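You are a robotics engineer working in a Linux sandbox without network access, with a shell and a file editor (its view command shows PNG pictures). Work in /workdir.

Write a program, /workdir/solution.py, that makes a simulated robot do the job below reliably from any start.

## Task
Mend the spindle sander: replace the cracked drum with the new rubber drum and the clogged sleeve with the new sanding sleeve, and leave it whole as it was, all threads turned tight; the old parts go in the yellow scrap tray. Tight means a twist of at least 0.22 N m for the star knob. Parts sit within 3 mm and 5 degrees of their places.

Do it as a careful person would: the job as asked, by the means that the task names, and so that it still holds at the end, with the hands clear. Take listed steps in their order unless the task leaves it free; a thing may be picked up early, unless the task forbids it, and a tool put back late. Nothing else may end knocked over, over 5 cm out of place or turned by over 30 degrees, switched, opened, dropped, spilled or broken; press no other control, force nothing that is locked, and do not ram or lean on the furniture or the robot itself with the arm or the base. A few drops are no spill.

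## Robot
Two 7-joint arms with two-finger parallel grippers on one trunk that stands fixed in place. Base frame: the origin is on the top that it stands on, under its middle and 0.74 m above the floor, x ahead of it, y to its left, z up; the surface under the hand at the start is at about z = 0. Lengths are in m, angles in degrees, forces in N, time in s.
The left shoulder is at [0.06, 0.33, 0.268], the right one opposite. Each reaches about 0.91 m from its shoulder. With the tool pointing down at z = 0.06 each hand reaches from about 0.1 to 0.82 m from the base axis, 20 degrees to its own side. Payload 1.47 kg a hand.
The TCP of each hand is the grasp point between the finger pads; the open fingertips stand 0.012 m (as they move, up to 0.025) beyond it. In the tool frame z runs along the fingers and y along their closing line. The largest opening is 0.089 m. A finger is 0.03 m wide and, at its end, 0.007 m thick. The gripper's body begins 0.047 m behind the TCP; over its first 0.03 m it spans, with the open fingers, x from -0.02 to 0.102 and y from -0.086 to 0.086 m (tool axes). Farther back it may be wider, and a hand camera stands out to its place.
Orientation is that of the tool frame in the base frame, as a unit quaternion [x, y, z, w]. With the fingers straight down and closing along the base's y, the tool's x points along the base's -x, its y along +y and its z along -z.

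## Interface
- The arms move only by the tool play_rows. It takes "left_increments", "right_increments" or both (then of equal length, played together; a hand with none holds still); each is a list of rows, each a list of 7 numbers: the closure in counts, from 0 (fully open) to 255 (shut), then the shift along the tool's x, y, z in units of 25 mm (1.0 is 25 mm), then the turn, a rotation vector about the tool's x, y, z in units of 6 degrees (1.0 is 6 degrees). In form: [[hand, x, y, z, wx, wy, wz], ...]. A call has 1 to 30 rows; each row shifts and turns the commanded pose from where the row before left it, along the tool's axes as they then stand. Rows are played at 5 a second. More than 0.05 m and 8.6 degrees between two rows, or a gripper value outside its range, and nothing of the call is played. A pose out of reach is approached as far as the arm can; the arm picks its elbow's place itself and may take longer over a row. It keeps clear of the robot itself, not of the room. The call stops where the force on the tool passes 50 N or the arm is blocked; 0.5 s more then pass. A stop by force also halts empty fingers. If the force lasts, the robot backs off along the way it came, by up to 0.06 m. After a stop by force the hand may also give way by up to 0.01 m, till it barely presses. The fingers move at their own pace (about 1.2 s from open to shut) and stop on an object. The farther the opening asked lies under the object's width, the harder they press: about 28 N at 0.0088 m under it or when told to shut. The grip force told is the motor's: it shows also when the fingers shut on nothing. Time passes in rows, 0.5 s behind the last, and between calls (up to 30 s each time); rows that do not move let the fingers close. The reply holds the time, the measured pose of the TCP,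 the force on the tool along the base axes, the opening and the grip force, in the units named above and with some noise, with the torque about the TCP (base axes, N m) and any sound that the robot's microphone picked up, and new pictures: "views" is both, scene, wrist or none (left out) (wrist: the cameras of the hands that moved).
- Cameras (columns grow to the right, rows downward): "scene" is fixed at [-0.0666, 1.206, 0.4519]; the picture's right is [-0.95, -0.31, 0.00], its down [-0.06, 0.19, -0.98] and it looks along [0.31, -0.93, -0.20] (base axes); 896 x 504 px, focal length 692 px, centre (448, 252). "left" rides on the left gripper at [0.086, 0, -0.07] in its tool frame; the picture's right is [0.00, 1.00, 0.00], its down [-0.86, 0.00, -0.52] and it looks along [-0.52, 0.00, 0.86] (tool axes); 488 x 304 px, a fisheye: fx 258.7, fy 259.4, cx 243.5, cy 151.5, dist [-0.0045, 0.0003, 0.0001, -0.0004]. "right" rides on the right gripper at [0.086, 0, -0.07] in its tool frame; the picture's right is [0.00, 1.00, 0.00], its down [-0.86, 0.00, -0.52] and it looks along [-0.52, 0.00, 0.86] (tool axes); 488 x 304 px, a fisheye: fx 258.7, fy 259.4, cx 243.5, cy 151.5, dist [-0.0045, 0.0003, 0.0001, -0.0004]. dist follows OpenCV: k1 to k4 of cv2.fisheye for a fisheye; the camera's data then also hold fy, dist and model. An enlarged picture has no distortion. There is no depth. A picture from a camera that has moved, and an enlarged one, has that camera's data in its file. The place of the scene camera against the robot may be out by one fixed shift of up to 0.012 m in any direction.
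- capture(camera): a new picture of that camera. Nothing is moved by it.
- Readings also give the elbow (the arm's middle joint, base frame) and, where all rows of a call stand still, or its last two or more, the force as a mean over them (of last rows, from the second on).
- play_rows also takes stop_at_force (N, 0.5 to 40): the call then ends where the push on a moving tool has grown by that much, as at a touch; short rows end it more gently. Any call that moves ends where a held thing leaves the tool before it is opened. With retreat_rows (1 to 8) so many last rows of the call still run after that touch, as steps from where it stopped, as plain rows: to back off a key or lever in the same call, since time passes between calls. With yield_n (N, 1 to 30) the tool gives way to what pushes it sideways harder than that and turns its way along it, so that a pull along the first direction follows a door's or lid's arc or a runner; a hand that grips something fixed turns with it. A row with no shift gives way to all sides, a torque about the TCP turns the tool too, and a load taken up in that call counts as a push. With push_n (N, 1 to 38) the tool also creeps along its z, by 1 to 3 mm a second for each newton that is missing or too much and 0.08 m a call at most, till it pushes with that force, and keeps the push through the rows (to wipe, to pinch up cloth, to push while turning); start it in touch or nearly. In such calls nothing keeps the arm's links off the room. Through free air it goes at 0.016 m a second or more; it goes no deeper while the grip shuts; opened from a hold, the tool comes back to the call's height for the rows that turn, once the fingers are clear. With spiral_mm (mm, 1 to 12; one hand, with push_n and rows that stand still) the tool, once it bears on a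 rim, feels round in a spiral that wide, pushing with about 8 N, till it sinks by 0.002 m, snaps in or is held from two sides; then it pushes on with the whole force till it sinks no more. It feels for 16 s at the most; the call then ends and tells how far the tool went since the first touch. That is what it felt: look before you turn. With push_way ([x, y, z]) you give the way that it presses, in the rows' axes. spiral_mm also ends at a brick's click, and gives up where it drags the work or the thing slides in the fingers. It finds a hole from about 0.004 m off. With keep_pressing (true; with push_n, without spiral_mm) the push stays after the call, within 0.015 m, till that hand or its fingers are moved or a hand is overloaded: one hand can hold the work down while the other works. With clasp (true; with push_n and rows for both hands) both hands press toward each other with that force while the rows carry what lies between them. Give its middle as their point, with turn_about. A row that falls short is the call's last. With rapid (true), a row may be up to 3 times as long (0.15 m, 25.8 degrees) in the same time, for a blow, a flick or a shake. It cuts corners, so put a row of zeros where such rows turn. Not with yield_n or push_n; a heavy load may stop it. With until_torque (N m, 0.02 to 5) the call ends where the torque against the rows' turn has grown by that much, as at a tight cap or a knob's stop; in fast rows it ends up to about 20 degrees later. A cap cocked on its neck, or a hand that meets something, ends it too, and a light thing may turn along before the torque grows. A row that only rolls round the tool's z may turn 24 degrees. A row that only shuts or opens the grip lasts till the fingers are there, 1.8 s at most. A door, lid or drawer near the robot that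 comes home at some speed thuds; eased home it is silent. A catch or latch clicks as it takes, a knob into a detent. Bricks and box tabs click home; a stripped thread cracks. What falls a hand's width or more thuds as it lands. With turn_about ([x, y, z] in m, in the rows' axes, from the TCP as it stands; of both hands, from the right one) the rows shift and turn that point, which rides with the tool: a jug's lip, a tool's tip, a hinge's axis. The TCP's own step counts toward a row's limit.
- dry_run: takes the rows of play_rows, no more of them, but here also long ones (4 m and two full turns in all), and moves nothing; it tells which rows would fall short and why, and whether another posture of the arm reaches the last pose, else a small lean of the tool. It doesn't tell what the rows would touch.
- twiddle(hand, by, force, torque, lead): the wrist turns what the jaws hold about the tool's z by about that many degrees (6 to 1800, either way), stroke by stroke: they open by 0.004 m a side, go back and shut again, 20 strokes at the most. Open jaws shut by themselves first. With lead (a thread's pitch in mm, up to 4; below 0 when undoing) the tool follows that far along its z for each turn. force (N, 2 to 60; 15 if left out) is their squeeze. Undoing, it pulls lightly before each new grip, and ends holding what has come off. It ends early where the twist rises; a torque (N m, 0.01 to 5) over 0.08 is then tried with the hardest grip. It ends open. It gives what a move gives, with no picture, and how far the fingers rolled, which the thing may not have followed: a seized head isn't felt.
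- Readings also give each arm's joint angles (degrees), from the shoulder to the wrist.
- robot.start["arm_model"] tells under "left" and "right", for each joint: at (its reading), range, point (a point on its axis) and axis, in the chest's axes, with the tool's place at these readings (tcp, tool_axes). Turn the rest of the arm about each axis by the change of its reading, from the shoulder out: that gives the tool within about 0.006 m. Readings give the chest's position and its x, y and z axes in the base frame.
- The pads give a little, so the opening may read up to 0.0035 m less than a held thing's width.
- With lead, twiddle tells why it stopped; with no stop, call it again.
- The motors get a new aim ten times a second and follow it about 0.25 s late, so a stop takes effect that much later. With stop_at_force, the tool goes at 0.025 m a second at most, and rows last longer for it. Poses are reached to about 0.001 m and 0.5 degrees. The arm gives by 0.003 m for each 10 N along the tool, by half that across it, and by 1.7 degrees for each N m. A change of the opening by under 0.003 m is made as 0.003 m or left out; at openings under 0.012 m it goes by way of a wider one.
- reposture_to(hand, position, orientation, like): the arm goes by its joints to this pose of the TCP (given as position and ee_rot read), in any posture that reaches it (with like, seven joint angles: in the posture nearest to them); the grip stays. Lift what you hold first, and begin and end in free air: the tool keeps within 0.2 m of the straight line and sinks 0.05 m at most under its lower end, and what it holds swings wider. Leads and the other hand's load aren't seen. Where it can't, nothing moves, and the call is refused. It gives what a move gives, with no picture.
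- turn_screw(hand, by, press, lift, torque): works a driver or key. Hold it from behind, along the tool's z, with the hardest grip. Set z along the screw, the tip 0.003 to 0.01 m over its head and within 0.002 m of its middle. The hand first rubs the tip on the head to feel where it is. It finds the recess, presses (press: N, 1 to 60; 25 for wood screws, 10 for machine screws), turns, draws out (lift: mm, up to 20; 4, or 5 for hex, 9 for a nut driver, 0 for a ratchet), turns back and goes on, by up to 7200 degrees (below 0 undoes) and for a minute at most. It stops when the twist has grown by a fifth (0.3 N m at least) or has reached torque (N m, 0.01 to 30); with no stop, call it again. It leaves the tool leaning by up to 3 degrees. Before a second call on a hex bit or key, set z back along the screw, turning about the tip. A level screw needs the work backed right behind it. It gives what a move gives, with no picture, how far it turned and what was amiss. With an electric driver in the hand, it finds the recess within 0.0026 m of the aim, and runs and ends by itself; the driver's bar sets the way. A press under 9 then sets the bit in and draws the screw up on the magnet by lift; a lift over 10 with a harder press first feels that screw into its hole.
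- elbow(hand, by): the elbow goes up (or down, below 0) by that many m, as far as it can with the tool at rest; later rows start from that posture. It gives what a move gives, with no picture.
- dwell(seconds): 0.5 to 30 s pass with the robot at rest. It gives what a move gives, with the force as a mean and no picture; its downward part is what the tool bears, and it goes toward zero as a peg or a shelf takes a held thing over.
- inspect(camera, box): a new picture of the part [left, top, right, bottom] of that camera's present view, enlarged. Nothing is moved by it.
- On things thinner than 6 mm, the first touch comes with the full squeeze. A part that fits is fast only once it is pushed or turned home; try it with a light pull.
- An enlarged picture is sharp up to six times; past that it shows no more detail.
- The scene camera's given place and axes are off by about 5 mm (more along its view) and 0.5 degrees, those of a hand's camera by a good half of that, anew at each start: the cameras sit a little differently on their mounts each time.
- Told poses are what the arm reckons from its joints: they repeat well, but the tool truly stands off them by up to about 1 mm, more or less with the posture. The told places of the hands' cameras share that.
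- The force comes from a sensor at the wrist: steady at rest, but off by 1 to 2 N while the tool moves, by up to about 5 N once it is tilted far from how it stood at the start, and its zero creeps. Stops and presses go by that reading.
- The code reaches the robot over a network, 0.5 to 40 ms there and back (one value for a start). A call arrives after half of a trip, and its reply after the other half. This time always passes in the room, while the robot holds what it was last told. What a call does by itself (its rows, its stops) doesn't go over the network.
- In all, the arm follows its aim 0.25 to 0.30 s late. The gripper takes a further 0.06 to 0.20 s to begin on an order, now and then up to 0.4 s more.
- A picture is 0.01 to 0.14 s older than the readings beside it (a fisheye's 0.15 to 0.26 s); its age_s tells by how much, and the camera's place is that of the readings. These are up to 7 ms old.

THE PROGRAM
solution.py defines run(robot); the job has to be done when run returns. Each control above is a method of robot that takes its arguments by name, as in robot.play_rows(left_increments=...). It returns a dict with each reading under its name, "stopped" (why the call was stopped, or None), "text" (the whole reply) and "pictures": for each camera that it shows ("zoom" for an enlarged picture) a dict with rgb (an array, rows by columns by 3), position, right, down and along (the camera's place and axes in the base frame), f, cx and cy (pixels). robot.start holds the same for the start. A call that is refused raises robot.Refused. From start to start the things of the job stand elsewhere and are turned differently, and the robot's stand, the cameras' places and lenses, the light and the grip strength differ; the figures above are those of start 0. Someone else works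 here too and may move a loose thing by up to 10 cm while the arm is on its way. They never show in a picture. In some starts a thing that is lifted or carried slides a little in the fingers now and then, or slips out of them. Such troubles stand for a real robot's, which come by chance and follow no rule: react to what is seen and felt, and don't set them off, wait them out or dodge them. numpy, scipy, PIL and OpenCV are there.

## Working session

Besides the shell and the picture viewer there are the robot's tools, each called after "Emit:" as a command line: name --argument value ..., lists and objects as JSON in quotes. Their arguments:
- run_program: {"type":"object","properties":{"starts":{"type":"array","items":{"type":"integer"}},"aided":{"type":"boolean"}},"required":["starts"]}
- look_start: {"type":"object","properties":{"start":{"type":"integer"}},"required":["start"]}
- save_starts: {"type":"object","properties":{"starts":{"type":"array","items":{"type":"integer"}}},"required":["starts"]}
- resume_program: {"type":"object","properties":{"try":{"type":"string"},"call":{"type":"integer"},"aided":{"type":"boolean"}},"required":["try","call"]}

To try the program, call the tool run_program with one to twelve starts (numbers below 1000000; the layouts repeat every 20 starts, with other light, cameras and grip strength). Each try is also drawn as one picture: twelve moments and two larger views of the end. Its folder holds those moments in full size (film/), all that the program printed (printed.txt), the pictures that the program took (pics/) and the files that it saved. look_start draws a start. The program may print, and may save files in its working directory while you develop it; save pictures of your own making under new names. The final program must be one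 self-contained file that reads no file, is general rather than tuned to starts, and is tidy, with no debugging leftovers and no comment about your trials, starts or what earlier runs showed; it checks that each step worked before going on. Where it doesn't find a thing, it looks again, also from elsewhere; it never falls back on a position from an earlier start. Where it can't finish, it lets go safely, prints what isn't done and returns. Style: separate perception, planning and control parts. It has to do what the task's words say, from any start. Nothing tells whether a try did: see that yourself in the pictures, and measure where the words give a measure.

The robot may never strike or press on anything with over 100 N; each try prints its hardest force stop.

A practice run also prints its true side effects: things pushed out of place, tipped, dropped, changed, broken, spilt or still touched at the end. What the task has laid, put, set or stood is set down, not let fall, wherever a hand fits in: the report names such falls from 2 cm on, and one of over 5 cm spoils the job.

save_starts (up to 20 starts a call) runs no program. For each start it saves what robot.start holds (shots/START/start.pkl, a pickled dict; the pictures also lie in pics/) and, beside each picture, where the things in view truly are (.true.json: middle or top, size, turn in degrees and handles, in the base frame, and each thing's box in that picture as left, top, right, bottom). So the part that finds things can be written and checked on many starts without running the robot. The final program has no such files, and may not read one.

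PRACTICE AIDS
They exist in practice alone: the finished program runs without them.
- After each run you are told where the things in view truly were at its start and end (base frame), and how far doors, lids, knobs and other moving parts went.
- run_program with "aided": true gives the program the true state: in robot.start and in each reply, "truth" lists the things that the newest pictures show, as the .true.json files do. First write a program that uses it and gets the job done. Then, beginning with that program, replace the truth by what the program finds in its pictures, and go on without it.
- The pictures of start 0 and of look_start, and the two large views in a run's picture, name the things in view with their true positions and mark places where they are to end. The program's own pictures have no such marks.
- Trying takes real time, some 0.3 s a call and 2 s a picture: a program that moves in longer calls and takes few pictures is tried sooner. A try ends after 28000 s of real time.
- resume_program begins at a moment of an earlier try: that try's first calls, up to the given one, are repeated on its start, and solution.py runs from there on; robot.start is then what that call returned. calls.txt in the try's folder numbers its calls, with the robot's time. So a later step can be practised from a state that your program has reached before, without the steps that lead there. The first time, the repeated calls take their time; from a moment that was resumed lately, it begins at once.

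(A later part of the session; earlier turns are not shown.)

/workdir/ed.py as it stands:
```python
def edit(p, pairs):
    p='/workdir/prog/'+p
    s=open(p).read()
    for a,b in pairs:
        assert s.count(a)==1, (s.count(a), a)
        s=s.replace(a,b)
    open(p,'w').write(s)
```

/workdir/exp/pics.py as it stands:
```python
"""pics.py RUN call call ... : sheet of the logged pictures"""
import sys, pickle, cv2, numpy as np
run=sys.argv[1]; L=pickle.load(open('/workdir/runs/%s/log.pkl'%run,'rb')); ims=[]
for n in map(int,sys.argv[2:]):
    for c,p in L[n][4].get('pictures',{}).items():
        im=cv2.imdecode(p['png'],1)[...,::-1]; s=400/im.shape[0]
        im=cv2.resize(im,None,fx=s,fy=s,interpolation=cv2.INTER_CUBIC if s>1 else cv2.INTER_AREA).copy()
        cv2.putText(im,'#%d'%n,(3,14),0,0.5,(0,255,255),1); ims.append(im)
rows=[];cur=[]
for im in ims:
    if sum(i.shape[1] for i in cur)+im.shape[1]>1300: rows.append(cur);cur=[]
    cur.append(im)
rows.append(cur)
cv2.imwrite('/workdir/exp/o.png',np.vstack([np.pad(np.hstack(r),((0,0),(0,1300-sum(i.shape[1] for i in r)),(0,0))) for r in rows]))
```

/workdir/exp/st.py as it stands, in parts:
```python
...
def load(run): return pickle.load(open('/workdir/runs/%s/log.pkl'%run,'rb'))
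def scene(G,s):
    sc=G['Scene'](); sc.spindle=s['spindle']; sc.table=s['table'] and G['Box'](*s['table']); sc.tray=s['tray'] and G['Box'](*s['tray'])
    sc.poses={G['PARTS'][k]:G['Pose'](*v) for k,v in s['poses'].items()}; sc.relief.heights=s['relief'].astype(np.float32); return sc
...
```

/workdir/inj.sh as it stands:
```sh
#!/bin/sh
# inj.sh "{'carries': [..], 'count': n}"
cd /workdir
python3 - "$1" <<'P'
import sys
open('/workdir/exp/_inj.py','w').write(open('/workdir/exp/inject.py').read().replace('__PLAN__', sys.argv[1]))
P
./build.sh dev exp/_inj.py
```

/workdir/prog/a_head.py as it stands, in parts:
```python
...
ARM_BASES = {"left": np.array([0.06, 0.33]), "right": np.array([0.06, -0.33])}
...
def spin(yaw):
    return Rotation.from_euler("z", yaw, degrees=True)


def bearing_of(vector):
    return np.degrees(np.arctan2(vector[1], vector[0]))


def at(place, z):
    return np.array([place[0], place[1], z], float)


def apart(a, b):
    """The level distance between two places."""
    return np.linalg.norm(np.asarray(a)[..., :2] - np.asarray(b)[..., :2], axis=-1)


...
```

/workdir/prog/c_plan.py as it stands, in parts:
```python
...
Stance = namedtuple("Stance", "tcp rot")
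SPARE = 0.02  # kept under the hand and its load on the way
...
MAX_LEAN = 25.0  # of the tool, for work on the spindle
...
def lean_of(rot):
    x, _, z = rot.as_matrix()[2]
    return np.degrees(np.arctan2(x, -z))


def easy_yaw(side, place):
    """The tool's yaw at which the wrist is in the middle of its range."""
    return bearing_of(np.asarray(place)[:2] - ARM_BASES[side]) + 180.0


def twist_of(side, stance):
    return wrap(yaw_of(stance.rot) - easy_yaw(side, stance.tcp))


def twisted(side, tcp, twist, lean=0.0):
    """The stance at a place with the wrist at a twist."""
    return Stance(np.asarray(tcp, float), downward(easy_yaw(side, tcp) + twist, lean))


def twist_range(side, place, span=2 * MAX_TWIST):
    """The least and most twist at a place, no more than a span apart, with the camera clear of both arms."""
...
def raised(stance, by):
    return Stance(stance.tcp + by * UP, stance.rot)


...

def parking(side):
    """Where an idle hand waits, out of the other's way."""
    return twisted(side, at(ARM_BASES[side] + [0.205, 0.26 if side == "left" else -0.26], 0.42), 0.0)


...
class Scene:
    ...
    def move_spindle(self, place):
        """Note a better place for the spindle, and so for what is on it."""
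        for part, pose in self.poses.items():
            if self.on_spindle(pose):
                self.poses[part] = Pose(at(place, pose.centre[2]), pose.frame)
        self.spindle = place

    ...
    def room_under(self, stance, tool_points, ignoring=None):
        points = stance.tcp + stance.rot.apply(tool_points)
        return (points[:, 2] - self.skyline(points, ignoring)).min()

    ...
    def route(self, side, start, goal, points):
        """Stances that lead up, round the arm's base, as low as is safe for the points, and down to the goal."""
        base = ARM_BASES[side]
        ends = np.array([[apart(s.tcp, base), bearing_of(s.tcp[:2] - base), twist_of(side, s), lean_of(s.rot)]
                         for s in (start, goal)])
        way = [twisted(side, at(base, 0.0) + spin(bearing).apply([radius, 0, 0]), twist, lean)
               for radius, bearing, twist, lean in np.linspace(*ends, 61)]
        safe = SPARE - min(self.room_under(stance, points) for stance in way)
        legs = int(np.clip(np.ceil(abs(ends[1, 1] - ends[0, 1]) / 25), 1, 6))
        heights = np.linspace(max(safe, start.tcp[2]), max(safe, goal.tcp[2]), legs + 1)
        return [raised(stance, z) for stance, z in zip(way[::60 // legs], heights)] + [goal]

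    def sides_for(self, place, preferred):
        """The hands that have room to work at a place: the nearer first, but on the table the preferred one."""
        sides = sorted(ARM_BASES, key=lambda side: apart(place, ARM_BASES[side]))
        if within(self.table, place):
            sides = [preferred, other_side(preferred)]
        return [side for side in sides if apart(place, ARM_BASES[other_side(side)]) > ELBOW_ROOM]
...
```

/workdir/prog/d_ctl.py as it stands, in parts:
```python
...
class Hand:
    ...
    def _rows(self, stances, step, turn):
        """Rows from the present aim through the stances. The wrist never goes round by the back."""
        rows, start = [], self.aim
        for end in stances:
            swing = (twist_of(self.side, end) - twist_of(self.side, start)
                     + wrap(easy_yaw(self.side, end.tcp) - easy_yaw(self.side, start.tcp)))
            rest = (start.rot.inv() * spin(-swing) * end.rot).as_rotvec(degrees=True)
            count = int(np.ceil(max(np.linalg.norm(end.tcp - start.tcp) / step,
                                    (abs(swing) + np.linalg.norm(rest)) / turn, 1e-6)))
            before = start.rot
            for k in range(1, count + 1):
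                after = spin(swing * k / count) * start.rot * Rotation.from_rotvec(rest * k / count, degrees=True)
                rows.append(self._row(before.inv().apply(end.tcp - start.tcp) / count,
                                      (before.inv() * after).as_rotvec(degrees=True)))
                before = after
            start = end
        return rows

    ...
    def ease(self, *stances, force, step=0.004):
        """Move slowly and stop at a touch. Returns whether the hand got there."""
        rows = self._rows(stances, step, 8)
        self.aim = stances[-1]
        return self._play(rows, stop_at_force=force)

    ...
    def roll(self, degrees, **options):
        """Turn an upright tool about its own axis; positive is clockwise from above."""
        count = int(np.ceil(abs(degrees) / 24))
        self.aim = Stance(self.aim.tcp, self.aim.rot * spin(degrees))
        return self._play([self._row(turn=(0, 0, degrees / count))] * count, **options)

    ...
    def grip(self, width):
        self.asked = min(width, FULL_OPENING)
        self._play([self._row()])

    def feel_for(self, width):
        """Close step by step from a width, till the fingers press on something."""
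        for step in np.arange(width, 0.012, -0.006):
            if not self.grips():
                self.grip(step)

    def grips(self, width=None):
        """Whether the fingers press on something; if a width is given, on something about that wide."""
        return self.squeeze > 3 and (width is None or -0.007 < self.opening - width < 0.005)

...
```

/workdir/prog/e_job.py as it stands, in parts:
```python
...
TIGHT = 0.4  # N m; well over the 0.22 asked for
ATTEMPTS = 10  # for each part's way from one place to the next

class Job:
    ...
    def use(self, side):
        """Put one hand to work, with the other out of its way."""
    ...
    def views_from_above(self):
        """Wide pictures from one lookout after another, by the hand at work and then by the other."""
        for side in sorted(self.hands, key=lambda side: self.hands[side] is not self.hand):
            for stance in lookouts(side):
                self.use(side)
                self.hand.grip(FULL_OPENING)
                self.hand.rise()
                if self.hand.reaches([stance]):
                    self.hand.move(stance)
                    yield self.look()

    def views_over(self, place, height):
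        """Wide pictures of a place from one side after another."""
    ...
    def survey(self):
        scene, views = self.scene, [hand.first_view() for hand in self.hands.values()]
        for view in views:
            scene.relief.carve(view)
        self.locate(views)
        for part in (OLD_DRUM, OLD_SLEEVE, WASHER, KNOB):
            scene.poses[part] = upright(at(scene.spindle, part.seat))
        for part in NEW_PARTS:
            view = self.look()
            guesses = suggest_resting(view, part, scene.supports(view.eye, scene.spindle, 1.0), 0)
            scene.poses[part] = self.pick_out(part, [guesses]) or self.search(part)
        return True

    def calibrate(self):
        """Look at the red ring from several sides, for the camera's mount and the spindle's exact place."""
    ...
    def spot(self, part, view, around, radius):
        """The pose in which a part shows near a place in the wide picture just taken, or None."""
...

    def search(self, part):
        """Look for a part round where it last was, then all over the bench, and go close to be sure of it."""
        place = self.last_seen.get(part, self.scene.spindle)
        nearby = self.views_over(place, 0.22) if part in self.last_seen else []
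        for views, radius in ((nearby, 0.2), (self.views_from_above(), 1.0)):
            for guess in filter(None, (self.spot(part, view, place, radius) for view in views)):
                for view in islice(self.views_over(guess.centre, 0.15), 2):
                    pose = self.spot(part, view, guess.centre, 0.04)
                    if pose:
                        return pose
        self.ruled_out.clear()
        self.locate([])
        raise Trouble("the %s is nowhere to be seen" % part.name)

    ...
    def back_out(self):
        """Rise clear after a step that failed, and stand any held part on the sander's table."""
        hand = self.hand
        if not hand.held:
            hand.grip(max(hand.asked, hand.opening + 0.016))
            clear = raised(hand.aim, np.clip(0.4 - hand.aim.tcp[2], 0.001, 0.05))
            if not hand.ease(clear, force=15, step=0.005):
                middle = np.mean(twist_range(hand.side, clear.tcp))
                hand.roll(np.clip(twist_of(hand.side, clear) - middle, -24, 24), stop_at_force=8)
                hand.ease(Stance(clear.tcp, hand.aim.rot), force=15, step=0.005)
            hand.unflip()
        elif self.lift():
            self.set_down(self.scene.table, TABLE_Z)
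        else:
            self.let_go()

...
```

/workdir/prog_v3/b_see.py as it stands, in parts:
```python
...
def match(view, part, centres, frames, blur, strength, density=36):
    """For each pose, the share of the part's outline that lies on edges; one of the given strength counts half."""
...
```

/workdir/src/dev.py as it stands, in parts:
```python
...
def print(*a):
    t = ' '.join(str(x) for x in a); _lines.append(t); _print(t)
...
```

View /workdir/exp/o.png

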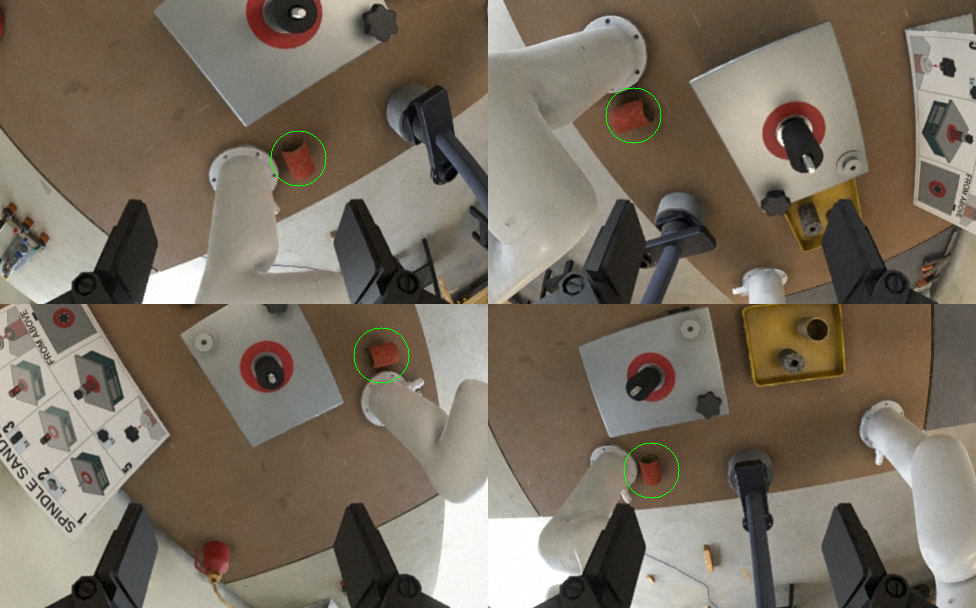

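```bash
cd /workdir && python3 - <<'E'
from ed import edit
edit('c_plan.py', [
('''        """Stances that lead up, round the arm's base, as low as is safe for the points, and down to the goal."""
        base = ARM_BASES[side]
        ends = np.array([[apart(s.tcp, base), bearing_of(s.tcp[:2] - base), twist_of(side, s), lean_of(s.rot)]
                         for s in (start, goal)])
        way = [twisted(side, at(base, 0.0) + spin(bearing).apply([radius, 0, 0]), twist, lean)
               for radius, bearing, twist, lean in np.linspace(*ends, 61)]
        safe = SPARE - min(self.room_under(stance, points) for stance in way)
        legs = int(np.clip(np.ceil(abs(ends[1, 1] - ends[0, 1]) / 25), 1, 6))
        heights = np.linspace(max(safe, start.tcp[2]), max(safe, goal.tcp[2]), legs + 1)
        return [raised(stance, z) for stance, z in zip(way[::60 // legs], heights)] + [goal]
''','''        """Stances that lead up, round the arm's base, as low as is safe for the points, and down to the goal.

        A tool that leans far is brought more upright for the way.
        """
        base = ARM_BASES[side]
        ends = np.array([[apart(end.tcp, base), bearing_of(end.tcp[:2] - base), twist_of(side, end),
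                          np.clip(lean_of(end.rot), -MAX_LEAN, MAX_LEAN)] for end in (start, goal)])
        way = [twisted(side, at(base, 0.0) + spin(bearing).apply([radius, 0, 0]), twist, lean)
               for radius, bearing, twist, lean in np.linspace(*ends, 61)]
        safe = SPARE - min(self.room_under(stance, points)
                           for stance in way + [raised(end, -end.tcp[2]) for end in (start, goal)])
        legs = int(np.clip(np.ceil(abs(ends[1, 1] - ends[0, 1]) / 25), 1, 6))
        heights = np.linspace(max(safe, start.tcp[2]), max(safe, goal.tcp[2]), legs + 1)
        way = [raised(stance, z) for stance, z in zip(way[::60 // legs], heights)]
        return [Stance(way[0].tcp, start.rot), *way, Stance(way[-1].tcp, goal.rot), goal]
'''),
('''def parking(side):''','''def relaxed(side, stance):
    """A stance a little nearer to the arm's base, with less twist and lean."""
    twist = twist_of(side, stance)
    twist += np.clip(np.mean(twist_range(side, stance.tcp)) - twist, -24, 24)
    outward = apart(stance.tcp, ARM_BASES[side]) - 0.3
    inward = spin(easy_yaw(side, stance.tcp)).apply([np.clip(outward, -0.02, 0.02), 0, 0])
    return twisted(side, stance.tcp + inward, twist, lean_of(stance.rot) / 2)


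def parking(side):'''),
])
edit('c_plan.py', [('"""A stance a little nearer to the arm\'s base, with less twist and lean."""','"""A stance a little nearer to the middle of the arm\'s reach, with less twist and lean."""')])
edit('d_ctl.py', [
('''        """Close step by step from a width, till the fingers press on something."""
        for step in np.arange(width, 0.012, -0.006):
            if not self.grips():
                self.grip(step)
''','''        """Close step by step from a width, till the fingers press firmly on something."""
        for step in np.arange(width, 0.012, -0.004):
            if self.squeeze < 17:
                self.grip(step)
'''),
('''            count = int(np.ceil(max(np.linalg.norm(end.tcp - start.tcp) / step,
                                    (abs(swing) + np.linalg.norm(rest)) / turn, 1e-6)))
''','''            count = int(np.ceil(max(np.linalg.norm(end.tcp - start.tcp) / step,
                                    (abs(swing) + np.linalg.norm(rest)) / turn) - 1e-6))
'''),
])
edit('e_job.py', [
('ATTEMPTS = 10 ','ATTEMPTS = 14 '),
('''    def search(self, part):
        """Look for a part round where it last was, then all over the bench, and go close to be sure of it."""
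''','''    def look_closer(self, part, pose):
        """Go close, if the arm can, to be sure of a part. Returns its pose, or None if it isn't there."""
        place = pose.centre
        for view in islice(self.views_over(place, 0.15), 2):
            pose = self.spot(part, view, place, 0.04)
            if pose:
                break
        return pose

    def search(self, part):
        """Look for a part round where it last was, then all over the bench."""
'''),
('''            for guess in filter(None, (self.spot(part, view, place, radius) for view in views)):
                for view in islice(self.views_over(guess.centre, 0.15), 2):
                    pose = self.spot(part, view, guess.centre, 0.04)
                    if pose:
                        return pose
''','''            for view in views:
                guess = self.spot(part, view, place, radius)
                pose = guess and self.look_closer(part, guess)
                if pose:
                    return pose
'''),
('''            self.use(side)
            if self.hand.spindle is None:
                self.calibrate()
            scene.move_spindle(self.hand.spindle)
            stances = plan(side, part)
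''','''            if self.hands[side].spindle is None:
                self.use(side)
                self.calibrate()
            scene.move_spindle(self.hands[side].spindle)
            stances = plan(side, part)
            if stances:
                self.use(side)
'''),
('''                middle = np.mean(twist_range(hand.side, clear.tcp))
                hand.roll(np.clip(twist_of(hand.side, clear) - middle, -24, 24), stop_at_force=8)
                hand.ease(Stance(clear.tcp, hand.aim.rot), force=15, step=0.005)
''','''                eased = relaxed(hand.side, hand.aim)
                hand.ease(eased, Stance(at(eased.tcp, clear.tcp[2]), eased.rot), force=8)
'''),
])
E
grep -n "def _play" -A 10 prog/d_ctl.py; grep -n "def use" -A 10 prog/e_job.py
```

```text
49:    def _play(self, rows, **options):
50-        """Play rows. Returns whether they ran to their end."""
51-        for first in range(0, len(rows), 30):
52-            reply = self._read(self.robot.play_rows(**{self.side + "_increments": rows[first:first + 30]}, **options))
53-            self.hitch = reply["stopped"] or next((key for key in reply if "out of reach" in key), None)
54-            if self.hitch:
55-                self.aim = self.stance
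56-                return False
57-        return True
58-
59-    def reaches(self, stances):
22:    def use(self, side):
23-        """Put one hand to work, with the other out of its way."""
24-        other = other_side(side)
25-        if self.parked != other:
26-            self.parked = None
27-            for name, stance in ((other, parking(other)), (side, lookouts(side)[0])):
28-                self.hand = self.hands[name]
29-                self.hand.swing_to(stance)
30-            self.parked = other
31-
32-    def route(self, goal):
```

```bash
cd /workdir && python3 - <<'E'
from ed import edit
edit('d_ctl.py', [
('''                                    (abs(swing) + np.linalg.norm(rest)) / turn) - 1e-6))
''','''                                    (abs(swing) + np.linalg.norm(rest)) / turn, 1e-6)))
'''),
])
E
./inj.sh "{'carries': [1,2,3,4,5,6], 'count': 2, 'zone': 15}"; cat troubles.py
```

```text
1891 solution.py
"""List what the world did in runs: moves of loose things, slides and slips in the fingers."""
import sys, pickle, glob, numpy as np
from scipy.spatial.transform import Rotation
for path in sorted(sum((glob.glob('/workdir/runs/%s*/log.pkl' % a) for a in sys.argv[1:]), [])):
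    L = pickle.load(open(path, 'rb')); out = []; last = {}; intool = {}; state = None
    for n, name, kw, tag, d, tr in L:
        if 'left_position' in d: state = d
        if d.get('stopped') and 'left the tool' in d['stopped']: out.append('#%d SLIP' % n)
        if d.get('heard'): out.append('#%d heard %s' % (n, d['heard']))
        for t in d.get('truth', []):
            if 'centre' not in t or 'board' in t['name']: continue
            c = np.array(t['centre']); k = t['name']; holder = None
            for side in ('left', 'right'):
                R = Rotation.from_quat(state[side + '_ee_rot']); loc = R.inv().apply(c - state[side + '_position'])
                if state[side + '_grasp_force'] > 3 and np.linalg.norm(loc) < 0.045 and abs(loc[1]) < 0.005: holder = side; break
            if holder and not (np.linalg.norm(c[:2] - last.get('S', c)[:2]) < 0.003 and c[2] < 0.2):
                if k in intool and (np.abs(loc - intool[k][0]).max() > 0.0025 or abs(t['tilt'] - intool[k][1]) > 3):
                    out.append('#%d slide %s %s tilt %s->%s' % (n, k, np.round(1000 * (loc - intool[k][0]), 1), intool[k][1], t['tilt']))
                intool[k] = (loc, t['tilt'])
            elif not holder:
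                if k in last and not last[k][1] and np.linalg.norm(c - last[k][0]) > 0.004:
                    out.append('#%d moved %s %s -> %s tilt %s' % (n, k, last[k][0].tolist(), c.tolist(), t['tilt']))
                intool.pop(k, None)
            if k == 'star knob': last.setdefault('S', c)
            last[k] = (c, holder)
    print(path.split('/')[-2], '; '.join(out))
```

Emit:
run_program --starts '[85,86,87,88,89,90]' --aided true

```text
start 85: the program ran to its end; ended at 2016 s after 1089 calls; force stops 0; side effects: ss old sleeve was dropped, not set down; picture: runs/025_start85/film.png
truly, at the start (base frame, m): new rubber drum middle [0.292, 0.209, 0.03], turned -128.0 degrees; new sanding sleeve middle [0.182, 0.276, 0.03], turned 88.0 degrees; clamp washer middle [0.265, 0.03, 0.17], turned -90.0 degrees; star knob middle [0.265, 0.03, 0.189], turned -90.0 degrees; clogged sleeve middle [0.265, 0.03, 0.134], turned -90.0 degrees; yellow scrap tray top [0.27, -0.225, 0.004], turned -90.0 degrees; leaflet middle [0.545, -0.123, 0.133], turned -101.0 degrees; spindle sander middle [0.27, 0.03, 0.093], turned -90.0 degrees; yellow scrap tray middle [0.27, -0.225, 0.018], turned -90.0 degrees
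truly, at the end (base frame, m): new rubber drum middle [0.292, 0.209, 0.03], turned -128.0 degrees; new sanding sleeve middle [0.182, 0.276, 0.03], turned 88.0 degrees; clamp washer middle [0.303, 0.087, 0.106], turned -90.0 degrees; cracked drum middle [0.265, 0.03, 0.134], turned -90.0 degrees; clogged sleeve middle [0.101, -0.017, 0.021], turned 135.0 degrees; yellow scrap tray top [0.27, -0.225, 0.004], turned -90.0 degrees; spindle sander middle [0.27, 0.03, 0.093], turned -90.0 degrees; leaflet middle [0.545, -0.123, 0.133], turned -101.0 degrees; yellow scrap tray middle [0.27, -0.225, 0.018], turned -90.0 degrees; long side board middle [0.235, -0.806, 0.031], turned 0.0 degrees
275 0.03 ] tilt 0 true ([0.182, 0.276, 0.03], 0)
   FOUND #52 new rubber drum [0.291 0.208 0.03 ] tilt 0 true ([0.292, 0.209, 0.03], 0)
Done: find the sander, the tray and the new parts
Done: take off the star knob
Done: take off the clamp washer
Trying again: INJECTED drop of clogged sleeve
Backing out: the clogged sleeve has left the fingers
   FOUND #213 clogged sleeve [ 0.1   -0.018  0.022] tilt 90 true ([0.101, -0.017, 0.021], 90)
Trying again: no hand can get at the clogged sleeve
Trying again: the right hand was stopped on its way (right hand out of reach, approached as far as the arm can)
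   FOUND #471 clogged sleeve [0.294 0.179 0.022] tilt 90 true ([0.101, -0.017, 0.021], 90)
Trying again: the clogged sleeve is not where it was expected
   FOUND #493 clogged sleeve [0.289 0.182 0.022] tilt 90 true ([0.101, -0.017, 0.021], 90)
Trying again: the clogged sleeve is not where it was expected
   FOUND #516 clogged sleeve [0.288 0.18  0.022] tilt 90 true ([0.101, -0.017, 0.021], 90)
Trying again: the clogged sleeve is not where it was expected
   FOUND #540 clogged sleeve [0.277 0.013 0.177] tilt 17 true ([0.101, -0.017, 0.021], 90)
Trying again: the clogged sleeve is not where it was expected
   FOUND #681 clogged sleeve [0.291 0.18  0.022] tilt 90 true ([0.101, -0.017, 0.021], 90)
Trying again: the clogged sleeve is not where it was expected
   FOUND #703 clogged sleeve [0.287 0.182 0.022] tilt 90 true ([0.101, -0.017, 0.021], 90)
Trying again: the clogged sleeve is not where it was expected
   FOUND #760 clogged sleeve [0.291 0.179 0.022] tilt 90 true ([0.101, -0.017, 0.021], 90)
Trying again: the fingers did not close on the clogged sleeve
   FOUND #885 clogged sleeve [0.387 0.146 0.022] tilt 90 true ([0.101, -0.017, 0.021], 90)
Trying again: the clogged sleeve is not where it was expected
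   FOUND #1017 clogged sleeve [0.387 0.139 0.022] tilt 90 true ([0.101, -0.017, 0.021], 90)
Trying again: the clogged sleeve is not where it was expected
Trying again: the right hand was stopped on its way (right hand out of reach, approached as far as the arm can)
   FOUND #1083 clogged sleeve [0.278 0.179 0.022] tilt 90 true ([0.101, -0.017, 0.021], 90)
Trying again: the clogged sleeve has been moved
Giving up: 14 attempts were not enough
Not done: put the clogged sleeve in the tray; put the cracked drum in the tray; fit the new rubber drum; fit the new sanding sleeve; refit the clamp washer; screw the star knob on tight; see that both old parts are in the tray

start 86: the program ran to its end; ended at 852 s after 552 calls; force stops 0; side effects: ss old drum was dropped, not set down; picture: runs/025_start86/film.png
truly, at the start (base frame, m): new rubber drum middle [0.159, 0.204, 0.03], turned -138.0 degrees; new sanding sleeve middle [0.257, 0.128, 0.03], turned 165.0 degrees; clamp washer middle [0.265, -0.07, 0.17], turned -90.0 degrees; star knob middle [0.265, -0.07, 0.189], turned -90.0 degrees; clogged sleeve middle [0.265, -0.07, 0.134], turned -90.0 degrees; yellow scrap tray top [0.27, -0.325, 0.004], turned -90.0 degrees; spindle sander middle [0.27, -0.07, 0.093], turned -90.0 degrees; leaflet middle [0.575, -0.244, 0.133], turned -85.0 degrees; yellow scrap tray middle [0.27, -0.325, 0.018], turned -90.0 degrees
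truly, at the end (base frame, m): new rubber drum middle [0.265, -0.07, 0.134], turned -148.0 degrees; new sanding sleeve middle [0.265, -0.07, 0.134], turned 65.0 degrees; clamp washer middle [0.266, -0.07, 0.17], turned -91.0 degrees; star knob middle [0.265, -0.07, 0.189], turned 97.0 degrees; cracked drum middle [0.228, -0.326, 0.023], turned 83.0 degrees; clogged sleeve middle [0.301, -0.373, 0.034], turned -67.0 degrees; yellow scrap tray top [0.268, -0.324, 0.004], turned -89.0 degrees; yellow scrap tray middle [0.268, -0.324, 0.018], turned -89.0 degrees; spindle sander middle [0.27, -0.07, 0.093], turned -90.0 degrees; leaflet middle [0.575, -0.244, 0.133], turned -85.0 degrees
INJECT [('clogged sleeve', 0, [0.45]), ('cracked drum', 0, [0.3])]
   FOUND #32 new sanding sleeve [0.26  0.126 0.03 ] tilt 0 true ([0.257, 0.128, 0.03], 0)
Done: find the sander, the tray and the new parts
Done: take off the star knob
Done: take off the clamp washer
Trying again: INJECTED drop of clogged sleeve
Backing out: the clogged sleeve has left the fingers
   FOUND #200 clogged sleeve [0.205 0.083 0.03 ] tilt 0 true ([0.203, 0.086, 0.03], 0)
   FOUND #245 clogged sleeve [ 0.225 -0.013  0.13 ] tilt 0 true ([0.225, -0.012, 0.13], 0)
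   FOUND #283 clogged sleeve [ 0.302 -0.374  0.034] tilt 0 true ([0.302, -0.374, 0.034], 0)
Done: put the clogged sleeve in the tray
Trying again: INJECTED drop of cracked drum
Backing out: the cracked drum has left the fingers
   FOUND #325 cracked drum [0.447 0.024 0.019] tilt 90 true ([0.446, 0.024, 0.019], 90)
   FOUND #365 cracked drum [ 0.243 -0.158  0.13 ] tilt 0 true ([0.243, -0.157, 0.13], 0)
Trying again: the right hand was stopped on its way (stopped in row 8 (right hand): the held thing left the tool; the commanded pose is now the measured one)
Backing out: the cracked drum has left the fingers
   FOUND #401 cracked drum [ 0.228 -0.326  0.023] tilt 90 true ([0.228, -0.326, 0.023], 90)
Done: put the cracked drum in the tray
Done: fit the new rubber drum
Done: fit the new sanding sleeve
Done: refit the clamp washer
Done: screw the star knob on tight
Done: see that both old parts are in the tray

start 87: the program ran to its end; ended at 878 s after 561 calls; force stops 0; side effects: none; picture: runs/025_start87/film.png
truly, at the start (base frame, m): new rubber drum middle [0.257, 0.127, 0.03], turned -147.0 degrees; new sanding sleeve middle [0.328, 0.238, 0.03], turned -1.0 degrees; clamp washer middle [0.265, -0.07, 0.17], turned -90.0 degrees; star knob middle [0.265, -0.07, 0.189], turned -90.0 degrees; clogged sleeve middle [0.265, -0.07, 0.134], turned -90.0 degrees; yellow scrap tray top [0.27, -0.325, 0.004], turned -90.0 degrees; leaflet middle [0.531, -0.176, 0.133], turned -98.0 degrees; spindle sander middle [0.27, -0.07, 0.093], turned -90.0 degrees; yellow scrap tray middle [0.27, -0.325, 0.018], turned -90.0 degrees
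truly, at the end (base frame, m): new rubber drum middle [0.265, -0.07, 0.134], turned 112.0 degrees; new sanding sleeve middle [0.265, -0.07, 0.134], turned -48.0 degrees; clamp washer middle [0.265, -0.07, 0.17], turned -92.0 degrees; star knob middle [0.265, -0.07, 0.189], turned 97.0 degrees; cracked drum middle [0.305, -0.275, 0.034], turned -129.0 degrees; clogged sleeve middle [0.292, -0.356, 0.034], turned 27.0 degrees; yellow scrap tray top [0.27, -0.325, 0.004], turned -90.0 degrees; yellow scrap tray middle [0.27, -0.325, 0.018], turned -90.0 degrees; spindle sander middle [0.27, -0.07, 0.093], turned -90.0 degrees; leaflet middle [0.531, -0.176, 0.133], turned -98.0 degrees
INJECT [('clogged sleeve', 0, [0.69]), ('new rubber drum', 0, [0.13])]
   FOUND #32 new sanding sleeve [0.328 0.238 0.03 ] tilt 0 true ([0.328, 0.238, 0.03], 0)
Done: find the sander, the tray and the new parts
Done: take off the star knob
Done: take off the clamp washer
Trying again: INJECTED drop of clogged sleeve
Backing out: the clogged sleeve has left the fingers
   FOUND #202 clogged sleeve [0.366 0.144 0.022] tilt 90 true ([0.366, 0.144, 0.021], 90)
   FOUND #258 clogged sleeve [ 0.206 -0.011  0.13 ] tilt 0 true ([0.206, -0.011, 0.13], 0)
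   FOUND #294 clogged sleeve [ 0.292 -0.356  0.034] tilt 0 true ([0.292, -0.356, 0.034], 0)
Done: put the clogged sleeve in the tray
Done: put the cracked drum in the tray
Trying again: INJECTED drop of new rubber drum
Backing out: the new rubber drum has left the fingers
   FOUND #359 new rubber drum [ 0.    -0.113  0.019] tilt 90 true ([0.001, -0.114, 0.018], 90)
   FOUND #397 new rubber drum [ 0.224 -0.009  0.13 ] tilt 0 true ([0.224, -0.009, 0.13], 180)
   FOUND #431 new rubber drum [ 0.265 -0.07   0.133] tilt 0 true ([0.265, -0.07, 0.134], 180)
Done: fit the new rubber drum
Done: fit the new sanding sleeve
Done: refit the clamp washer
Done: screw the star knob on tight
Done: see that both old parts are in the tray

start 88: the program ran to its end; ended at 871 s after 585 calls; force stops 0; side effects: none; picture: runs/025_start88/film.png
truly, at the start (base frame, m): new rubber drum middle [0.236, 0.158, 0.03], turned -131.0 degrees; new sanding sleeve middle [0.21, 0.236, 0.03], turned -150.0 degrees; clamp washer middle [0.265, -0.07, 0.17], turned -90.0 degrees; star knob middle [0.265, -0.07, 0.189], turned -90.0 degrees; clogged sleeve middle [0.265, -0.07, 0.134], turned -90.0 degrees; yellow scrap tray top [0.27, -0.325, 0.004], turned -90.0 degrees; leaflet middle [0.504, -0.242, 0.133], turned -85.0 degrees; spindle sander middle [0.27, -0.07, 0.093], turned -90.0 degrees; yellow scrap tray middle [0.27, -0.325, 0.018], turned -90.0 degrees
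truly, at the end (base frame, m): new rubber drum middle [0.265, -0.07, 0.134], turned -149.0 degrees; new sanding sleeve middle [0.266, -0.071, 0.134], turned 180.0 degrees; clamp washer middle [0.265, -0.069, 0.17], turned -91.0 degrees; star knob middle [0.265, -0.07, 0.189], turned 95.0 degrees; cracked drum middle [0.295, -0.272, 0.034], turned -125.0 degrees; clogged sleeve middle [0.292, -0.353, 0.034], turned 69.0 degrees; yellow scrap tray top [0.27, -0.325, 0.004], turned -90.0 degrees; yellow scrap tray middle [0.27, -0.325, 0.018], turned -90.0 degrees; leaflet middle [0.504, -0.242, 0.133], turned -85.0 degrees; spindle sander middle [0.27, -0.07, 0.093], turned -90.0 degrees
INJECT [('cracked drum', 0, [0.57]), ('clogged sleeve', 0, [0.8])]
   FOUND #29 new sanding sleeve [0.21  0.235 0.03 ] tilt 0 true ([0.21, 0.236, 0.03], 0)
Done: find the sander, the tray and the new parts
Done: take off the star knob
Done: take off the clamp washer
Trying again: INJECTED drop of clogged sleeve
Backing out: the clogged sleeve has left the fingers
   FOUND #201 clogged sleeve [0.106 0.062 0.022] tilt 90 true ([0.107, 0.062, 0.021], 90)
   FOUND #252 clogged sleeve [0.224 0.    0.13 ] tilt 0 true ([0.224, 0.001, 0.13], 180)
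   FOUND #285 clogged sleeve [ 0.292 -0.353  0.034] tilt 0 true ([0.292, -0.353, 0.034], 180)
Done: put the clogged sleeve in the tray
Trying again: INJECTED drop of cracked drum
Backing out: the cracked drum has left the fingers
   FOUND #328 cracked drum [0.325 0.077 0.03 ] tilt 0 true ([0.325, 0.077, 0.03], 0)
Trying again: the cracked drum is not where it was expected
   FOUND #356 cracked drum [0.406 0.129 0.03 ] tilt 0 true ([0.406, 0.129, 0.03], 0)
   FOUND #396 cracked drum [ 0.243 -0.011  0.13 ] tilt 0 true ([0.243, -0.011, 0.13], 0)
   FOUND #438 cracked drum [ 0.295 -0.272  0.034] tilt 0 true ([0.295, -0.272, 0.034], 0)
Done: put the cracked drum in the tray
Done: fit the new rubber drum
Done: fit the new sanding sleeve
Done: refit the clamp washer
Done: screw the star knob on tight
Done: see that both old parts are in the tray

start 89: the program ran to its end; ended at 1165 s after 940 calls; force stops 0; side effects: none; picture: runs/025_start89/film.png
truly, at the start (base frame, m): new rubber drum middle [0.082, 0.139, 0.03], turned 166.0 degrees; new sanding sleeve middle [0.262, 0.288, 0.03], turned 128.0 degrees; clamp washer middle [0.265, 0.08, 0.17], turned -90.0 degrees; star knob middle [0.265, 0.08, 0.189], turned -90.0 degrees; clogged sleeve middle [0.265, 0.08, 0.134], turned -90.0 degrees; yellow scrap tray top [0.27, -0.175, 0.004], turned -90.0 degrees; leaflet middle [0.522, -0.082, 0.133], turned -99.0 degrees; spindle sander middle [0.27, 0.08, 0.093], turned -90.0 degrees
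truly, at the end (base frame, m): new rubber drum middle [0.23, 0.099, 0.132], turned 72.0 degrees; new sanding sleeve middle [0.262, 0.288, 0.03], turned 128.0 degrees; clamp washer middle [0.31, 0.138, 0.106], turned -91.0 degrees; star knob middle [0.289, -0.006, 0.113], turned -5.0 degrees; cracked drum middle [0.238, -0.158, 0.034], turned -109.0 degrees; clogged sleeve middle [0.302, -0.206, 0.034], turned -3.0 degrees; yellow scrap tray top [0.27, -0.175, 0.004], turned -90.0 degrees; spindle sander middle [0.27, 0.08, 0.093], turned -90.0 degrees; yellow scrap tray middle [0.27, -0.175, 0.018], turned -90.0 degrees; leaflet middle [0.522, -0.082, 0.133], turned -99.0 degrees; long side board middle [0.235, -0.756, 0.031], turned 0.0 degrees; long side board middle [0.235, -0.802, 0.031], turned 0.0 degrees
   FOUND #384 clogged sleeve [ 0.303 -0.206  0.034] tilt 0 true ([0.302, -0.206, 0.034], 180)
Done: put the clogged sleeve in the tray
Done: put the cracked drum in the tray
Trying again: the new rubber drum is not where it was expected
   FOUND #439 new rubber drum [0.118 0.227 0.03 ] tilt 0 true ([0.117, 0.227, 0.03], 0)
Trying again: it found no way there; nothing moved
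   FOUND #458 new rubber drum [0.117 0.227 0.03 ] tilt 0 true ([0.117, 0.227, 0.03], 0)
Trying again: it found no way there; nothing moved
   FOUND #477 new rubber drum [0.117 0.227 0.03 ] tilt 0 true ([0.117, 0.227, 0.03], 0)
Trying again: INJECTED drop of new rubber drum
Backing out: the new rubber drum has left the fingers
   FOUND #537 new rubber drum [0.206 0.242 0.03 ] tilt 0 true ([0.205, 0.243, 0.03], 0)
Trying again: it found no way there; nothing moved
   FOUND #557 new rubber drum [0.206 0.242 0.03 ] tilt 0 true ([0.205, 0.243, 0.03], 0)
Trying again: it found no way there; nothing moved
   FOUND #579 new rubber drum [0.206 0.242 0.03 ] tilt 0 true ([0.205, 0.243, 0.03], 0)
Trying again: it found no way there; nothing moved
   FOUND #601 new rubber drum [0.206 0.242 0.03 ] tilt 0 true ([0.205, 0.243, 0.03], 0)
Trying again: it found no way there; nothing moved
   FOUND #648 new rubber drum [0.23  0.141 0.13 ] tilt 0 true ([0.229, 0.142, 0.13], 0)
Trying again: it found no way there; nothing moved
   FOUND #687 new rubber drum [0.231 0.141 0.13 ] tilt 0 true ([0.231, 0.142, 0.13], 0)
Trying again: it found no way there; nothing moved
   FOUND #728 new rubber drum [0.207 0.113 0.13 ] tilt 0 true ([0.206, 0.114, 0.13], 0)
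Trying again: the left hand was stopped on its way (left hand out of reach, approached as far as the arm can)
Backing out: the left hand was stopped on its way (left hand out of reach, approached as far as the arm can)
   FOUND #807 new rubber drum [0.233 0.101 0.126] tilt 89 true ([0.23, 0.099, 0.132], 52)
Trying again: the new rubber drum is not where it was expected
   FOUND #876 new rubber drum [0.233 0.096 0.137] tilt 76 true ([0.23, 0.099, 0.132], 52)
Trying again: the new rubber drum is not where it was expected
   FOUND #926 new rubber drum [0.234 0.101 0.119] tilt 90 true ([0.23, 0.099, 0.132], 52)
Trying again: the new rubber drum is not where it was expected
Giving up: 14 attempts were not enough
Not done: fit the new rubber drum; fit the new sanding sleeve; refit the clamp washer; screw the star knob on tight; see that both old parts are in the tray

start 90: the program ran to its end; ended at 1034 s after 684 calls; force stops 0; side effects: ss old drum was dropped, not set down; picture: runs/025_start90/film.png
truly, at the start (base frame, m): new rubber drum middle [0.363, 0.388, 0.03], turned -111.0 degrees; new sanding sleeve middle [0.275, 0.362, 0.03], turned -60.0 degrees; clamp washer middle [0.215, 0.13, 0.17], turned -90.0 degrees; star knob middle [0.215, 0.13, 0.189], turned -90.0 degrees; clogged sleeve middle [0.215, 0.13, 0.134], turned -90.0 degrees; yellow scrap tray top [0.22, -0.125, 0.004], turned -90.0 degrees
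truly, at the end (base frame, m): new rubber drum middle [0.363, 0.388, 0.03], turned -111.0 degrees; new sanding sleeve middle [0.275, 0.362, 0.03], turned -60.0 degrees; clamp washer middle [0.155, 0.044, 0.106], turned -55.0 degrees; star knob middle [0.237, 0.082, 0.116], turned -78.0 degrees; cracked drum middle [0.192, 0.01, 0.019], turned -92.0 degrees; clogged sleeve middle [0.243, -0.156, 0.034], turned -121.0 degrees; yellow scrap tray top [0.22, -0.125, 0.004], turned -90.0 degrees; spindle sander middle [0.22, 0.13, 0.093], turned -90.0 degrees; yellow scrap tray middle [0.22, -0.125, 0.018], turned -90.0 degrees; leaflet middle [0.505, -0.103, 0.133], turned -91.0 degrees
ng sleeve', 0, [0.56])]
   FOUND #32 new sanding sleeve [0.272 0.362 0.03 ] tilt 0 true ([0.275, 0.362, 0.03], 0)
Done: find the sander, the tray and the new parts
Done: take off the star knob
Done: take off the clamp washer
Done: put the clogged sleeve in the tray
Trying again: INJECTED drop of cracked drum
Backing out: the cracked drum has left the fingers
   FOUND #271 cracked drum [0.277 0.036 0.119] tilt 90 true ([0.192, 0.01, 0.019], 90)
Trying again: the cracked drum is not where it was expected
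   FOUND #311 cracked drum [0.226 0.131 0.12 ] tilt 23 true ([0.192, 0.01, 0.019], 90)
Trying again: the fingers did not close on the cracked drum
   FOUND #336 cracked drum [0.235 0.14  0.12 ] tilt 4 true ([0.192, 0.01, 0.019], 90)
Trying again: the fingers did not close on the cracked drum
   FOUND #361 cracked drum [0.276 0.066 0.119] tilt 90 true ([0.192, 0.01, 0.019], 90)
Trying again: the cracked drum is not where it was expected
   FOUND #380 cracked drum [0.243 0.147 0.201] tilt 48 true ([0.192, 0.01, 0.019], 90)
Trying again: the cracked drum is not where it was expected
   FOUND #400 cracked drum [0.276 0.051 0.119] tilt 90 true ([0.192, 0.01, 0.019], 90)
Trying again: the cracked drum is not where it was expected
   FOUND #431 cracked drum [0.276 0.032 0.119] tilt 90 true ([0.192, 0.01, 0.019], 90)
Trying again: the fingers did not close on the cracked drum
   FOUND #471 cracked drum [0.29  0.041 0.119] tilt 90 true ([0.192, 0.01, 0.019], 90)
Trying again: the cracked drum is not where it was expected
   FOUND #527 cracked drum [0.29  0.041 0.119] tilt 90 true ([0.192, 0.01, 0.019], 90)
Trying again: the cracked drum is not where it was expected
   FOUND #547 cracked drum [0.242 0.138 0.194] tilt 48 true ([0.192, 0.01, 0.019], 90)
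Trying again: the cracked drum is not where it was expected
   FOUND #593 cracked drum [0.22  0.149 0.12 ] tilt 10 true ([0.192, 0.01, 0.019], 90)
Trying again: the cracked drum is not where it was expected
   FOUND #637 cracked drum [0.205 0.124 0.121] tilt 25 true ([0.192, 0.01, 0.019], 90)
Trying again: the cracked drum is not where it was expected
   FOUND #676 cracked drum [0.234 0.119 0.12 ] tilt 3 true ([0.192, 0.01, 0.019], 90)
Trying again: the cracked drum is not where it was expected
Giving up: 14 attempts were not enough
Not done: put the cracked drum in the tray; fit the new rubber drum; fit the new sanding sleeve; refit the clamp washer; screw the star knob on tight; see that both old parts are in the tray
```

```bash
cd /workdir; cat > lj.sh <<'E'
#!/bin/sh
# lj.sh RUN FROMCALL TOCALL : compact log with joints
awk -v a=$2 -v b=$3 '{ if (match($0,/^  #[0-9]+/)) n=substr($0,4,RLENGTH-3)+0; if (n>=a && n<=b) print }' /workdir/runs/$1/log.txt | grep -v "inspect" | sed -e 's/play_ro//; s/ F\[[^]]*\] M\[[^]]*\]//; s/, /,/g; s/  */ /g; s/{.stop_at_force.: \([0-9]*\)}/f\1/; s/hand would fall short.: //; s/in tool.*//' | cut -c1-${4:-170}
E
chmod +x lj.sh; ./lj.sh 025_start89 439 461; echo ...; ./lj.sh 025_start89 477 500; echo ...; ./lj.sh 025_start89 537 545
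```

```text
 FOUND #439 new rubber drum [0.118 0.227 0.03 ] tilt 0 true ([0.117,0.227,0.03],0)
 #440 l t631 p[0.1165,0.2272,0.38] yaw29 o0.0887 g0 J[66,-67,-1,135,-1,111,-86] 
Trying again: it found no way there; nothing moved
 #441 l t632 p[0.1165,0.2272,0.3798] yaw29 o0.0887 g0 J[66,-67,-1,135,-1,111,-86] 
 #442 l f15 t633 p[0.1167,0.2274,0.4002] yaw29 o0.0887 g0 J[66,-64,-1,131,-1,113,-86] 
 #443 l t634 p[0.1167,0.2275,0.4] yaw29 o0.0887 g0 J[66,-64,-1,131,-1,113,-86] 
 #445 l t638 p[0.0813,0.1374,0.2199] yaw96 o0.0887 g0 J[43,-70,28,160,26,88,-31] 
 #446 capture {'camera': 'left'}
 #453 l t645 p[0.0813,0.1374,0.22] yaw96 o0.0887 g0 J[43,-70,28,160,26,88,-31] 
 #454 dry {'left "row 3,4,5 (row 3: the arm would meet the robot's body; short by 0.019 m and 3.0 degrees; no clear posture reaches th
 #455 l t645 p[0.0813,0.1374,0.22] yaw96 o0.0887 g0 J[43,-70,28,160,26,88,-31] 
 #456 dry {'left "row 5 (row 5: the arm would meet the robot's body; short by 0.025 m and 0.0 degrees; no clear posture reaches the last
 #457 l t646 p[0.0813,0.1374,0.22] yaw96 o0.0887 g0 J[43,-70,28,160,26,88,-31] 
 #458 dry {'left "row 4,5,6 (row 4: the arm would meet the robot's body; short by 0.009 m and 10.0 degrees; no clear posture reaches t
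 FOUND #458 new rubber drum [0.117 0.227 0.03 ] tilt 0 true ([0.117,0.227,0.03],0)
 #459 l t648 p[0.0817,0.1383,0.3798] yaw97 o0.0887 g0 J[37,-60,19,131,17,106,-30] 
Trying again: it found no way there; nothing moved
 #460 l t649 p[0.0817,0.1383,0.3797] yaw97 o0.0887 g0 J[37,-60,19,131,17,106,-30] 
 #461 l f15 t651 p[0.0817,0.1387,0.4001] yaw97 o0.0887 g0 J[36,-58,18,126,16,109,-30] 
...
 #477 dry {'left "row 4,5,6 (row 4: the arm would meet the robot's body; short by 0.007 m and 8.0 degrees; no clear posture reaches th
 FOUND #477 new rubber drum [0.117 0.227 0.03 ] tilt 0 true ([0.117,0.227,0.03],0)
 #478 l t666 p[0.0825,0.1379,0.3801] yaw97 o0.0887 g0 J[37,-59,19,131,17,106,-30] 
 #479 l repostu t672 p[0.1165,0.227,0.3801] yaw119 o0.0887 g0 J[93,-41,-11,126,172,-94,-156] 
 #480 l t673 p[0.1166,0.227,0.38] yaw119 o0.0887 g0 J[93,-41,-11,126,172,-94,-156] 
 #481 dry {'left "row 4,5,6,7,8 (row 4: the arm would meet the robot's body; short by 0.127 m and 0.0 degrees; no clear posture reac
 #482 dry {'left "row 3,4,5,6,7 (row 3: the arm would meet the robot's body; short by 0.03 m and 2.0 degrees; no clear posture reach
 #483 dry {'left "row 4,5,6,7,8 (row 4: the arm would meet the robot's body; short by 0.14 m and 0.0 degrees; no clear posture reach
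 #484 dry {'left "row 4,5,6,7,8 (row 4: the arm would meet the robot's body; short by 0.14 m and 7.0 degrees; no clear posture reach
 #485 dry {'left "row 3,4,5,6,7 (row 3: the arm would meet the robot's body; short by 0.024 m and 6.0 degrees; no clear posture reac
 #486 dry {'left "row 3,4,5,6,7 (row 3: the arm would meet the robot's body; short by 0.03 m and 2.0 degrees; no clear posture reach
 #487 dry {'left "row 4,5,6,7,8 (row 4: the arm would meet the robot's body; short by 0.136 m and 14.0 degrees; no clear posture rea
 #488 dry {'left "row 4,5,6,7,8 (row 4: the arm would meet the robot's body; short by 0.129 m and 7.0 degrees; no clear posture reac
 #489 dry {'left "row 3,4,5,6,7 (row 3: the arm would meet the robot's body; short by 0.024 m and 4.0 degrees; no clear posture reac
 #490 dry {'left "row 3,4,5,6,7 (row 3: the arm would meet the robot's body; short by 0.024 m and 4.0 degrees; no clear posture reac
 #491 dry {'left "row 3,4,5,6,7 (row 3: the arm would meet the robot's body; short by 0.023 m and 4.0 degrees; no clear posture reac
 #492 dry {'left "row 6,7,8 (row 6: the arm would meet the robot's body; short by 0.003 m and 0.0 degrees; no clear posture reaches th
 #493 dry {'left "row 3,4,5,6,7 (row 3: the arm would meet the robot's body; short by 0.023 m and 4.0 degrees; no clear posture reac
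 #494 dry {'left "row 4,5,6,7,8 (row 4: the arm would meet the robot's body; short by 0.123 m and 13.0 degrees; no clear posture rea
 #495 dry {'left "row 7,8 (row 7: the arm would meet the robot's body; short by 0.031 m and 0.0 degrees; no clear posture reaches the l
 #496 dry {'left "row 4,5,6,7,8 (row 4: the arm would meet the robot's body; short by 0.123 m and 7.0 degrees; no clear posture reac
 #497 dry {'left "row 4,5,6,7,8 (row 4: the arm would meet the robot's body; short by 0.123 m and 13.0 degrees; no clear posture rea
 #498 dry {'left "row 4,5,6,7,8 (row 4: the arm would meet the robot's body; short by 0.123 m and 7.0 degrees; no clear posture reac
 #499 dry {'left "row 4,5,6,7,8 (row 4: the arm would meet the robot's body; short by 0.117 m and 19.0 degrees; no clear posture rea
 #500 dry {'left "row 4,5,6,7,8 (row 4: the arm would meet the robot's body; short by 0.122 m and 2.0 degrees; no clear posture reac
...
 FOUND #537 new rubber drum [0.206 0.242 0.03 ] tilt 0 true ([0.205,0.243,0.03],0)
 #538 l t726 p[0.2064,0.2424,0.3802] yaw149 o0.0887 g0 J[31,-57,0,133,0,103,0] 
Trying again: it found no way there; nothing moved
 #539 l t726 p[0.2064,0.2424,0.38] yaw149 o0.0887 g0 J[31,-57,0,133,0,103,0] 
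 #540 l f15 t728 p[0.2067,0.2422,0.4005] yaw149 o0.0887 g0 J[31,-55,0,129,0,106,0] 
 #541 l t729 p[0.2067,0.2422,0.4004] yaw149 o0.0887 g0 J[31,-55,0,129,0,106,0] 
 #543 l t732 p[0.2051,0.2219,0.2198] yaw143 o0.0887 g0 J[34,-65,1,163,1,82,-1] 
 #544 capture {'camera': 'left'}
```

```bash
cd /workdir && python3 exp/pics.py 025_start90 $(python3 - <<'E'
import pickle
L=pickle.load(open('/workdir/runs/025_start90/log.pkl','rb'))
caps=[n for n,name,*_ in L if name=='capture' and 245<n<272]
print(*caps[:2],269,270,271,311)
E
)
```

```text
(no output)
```

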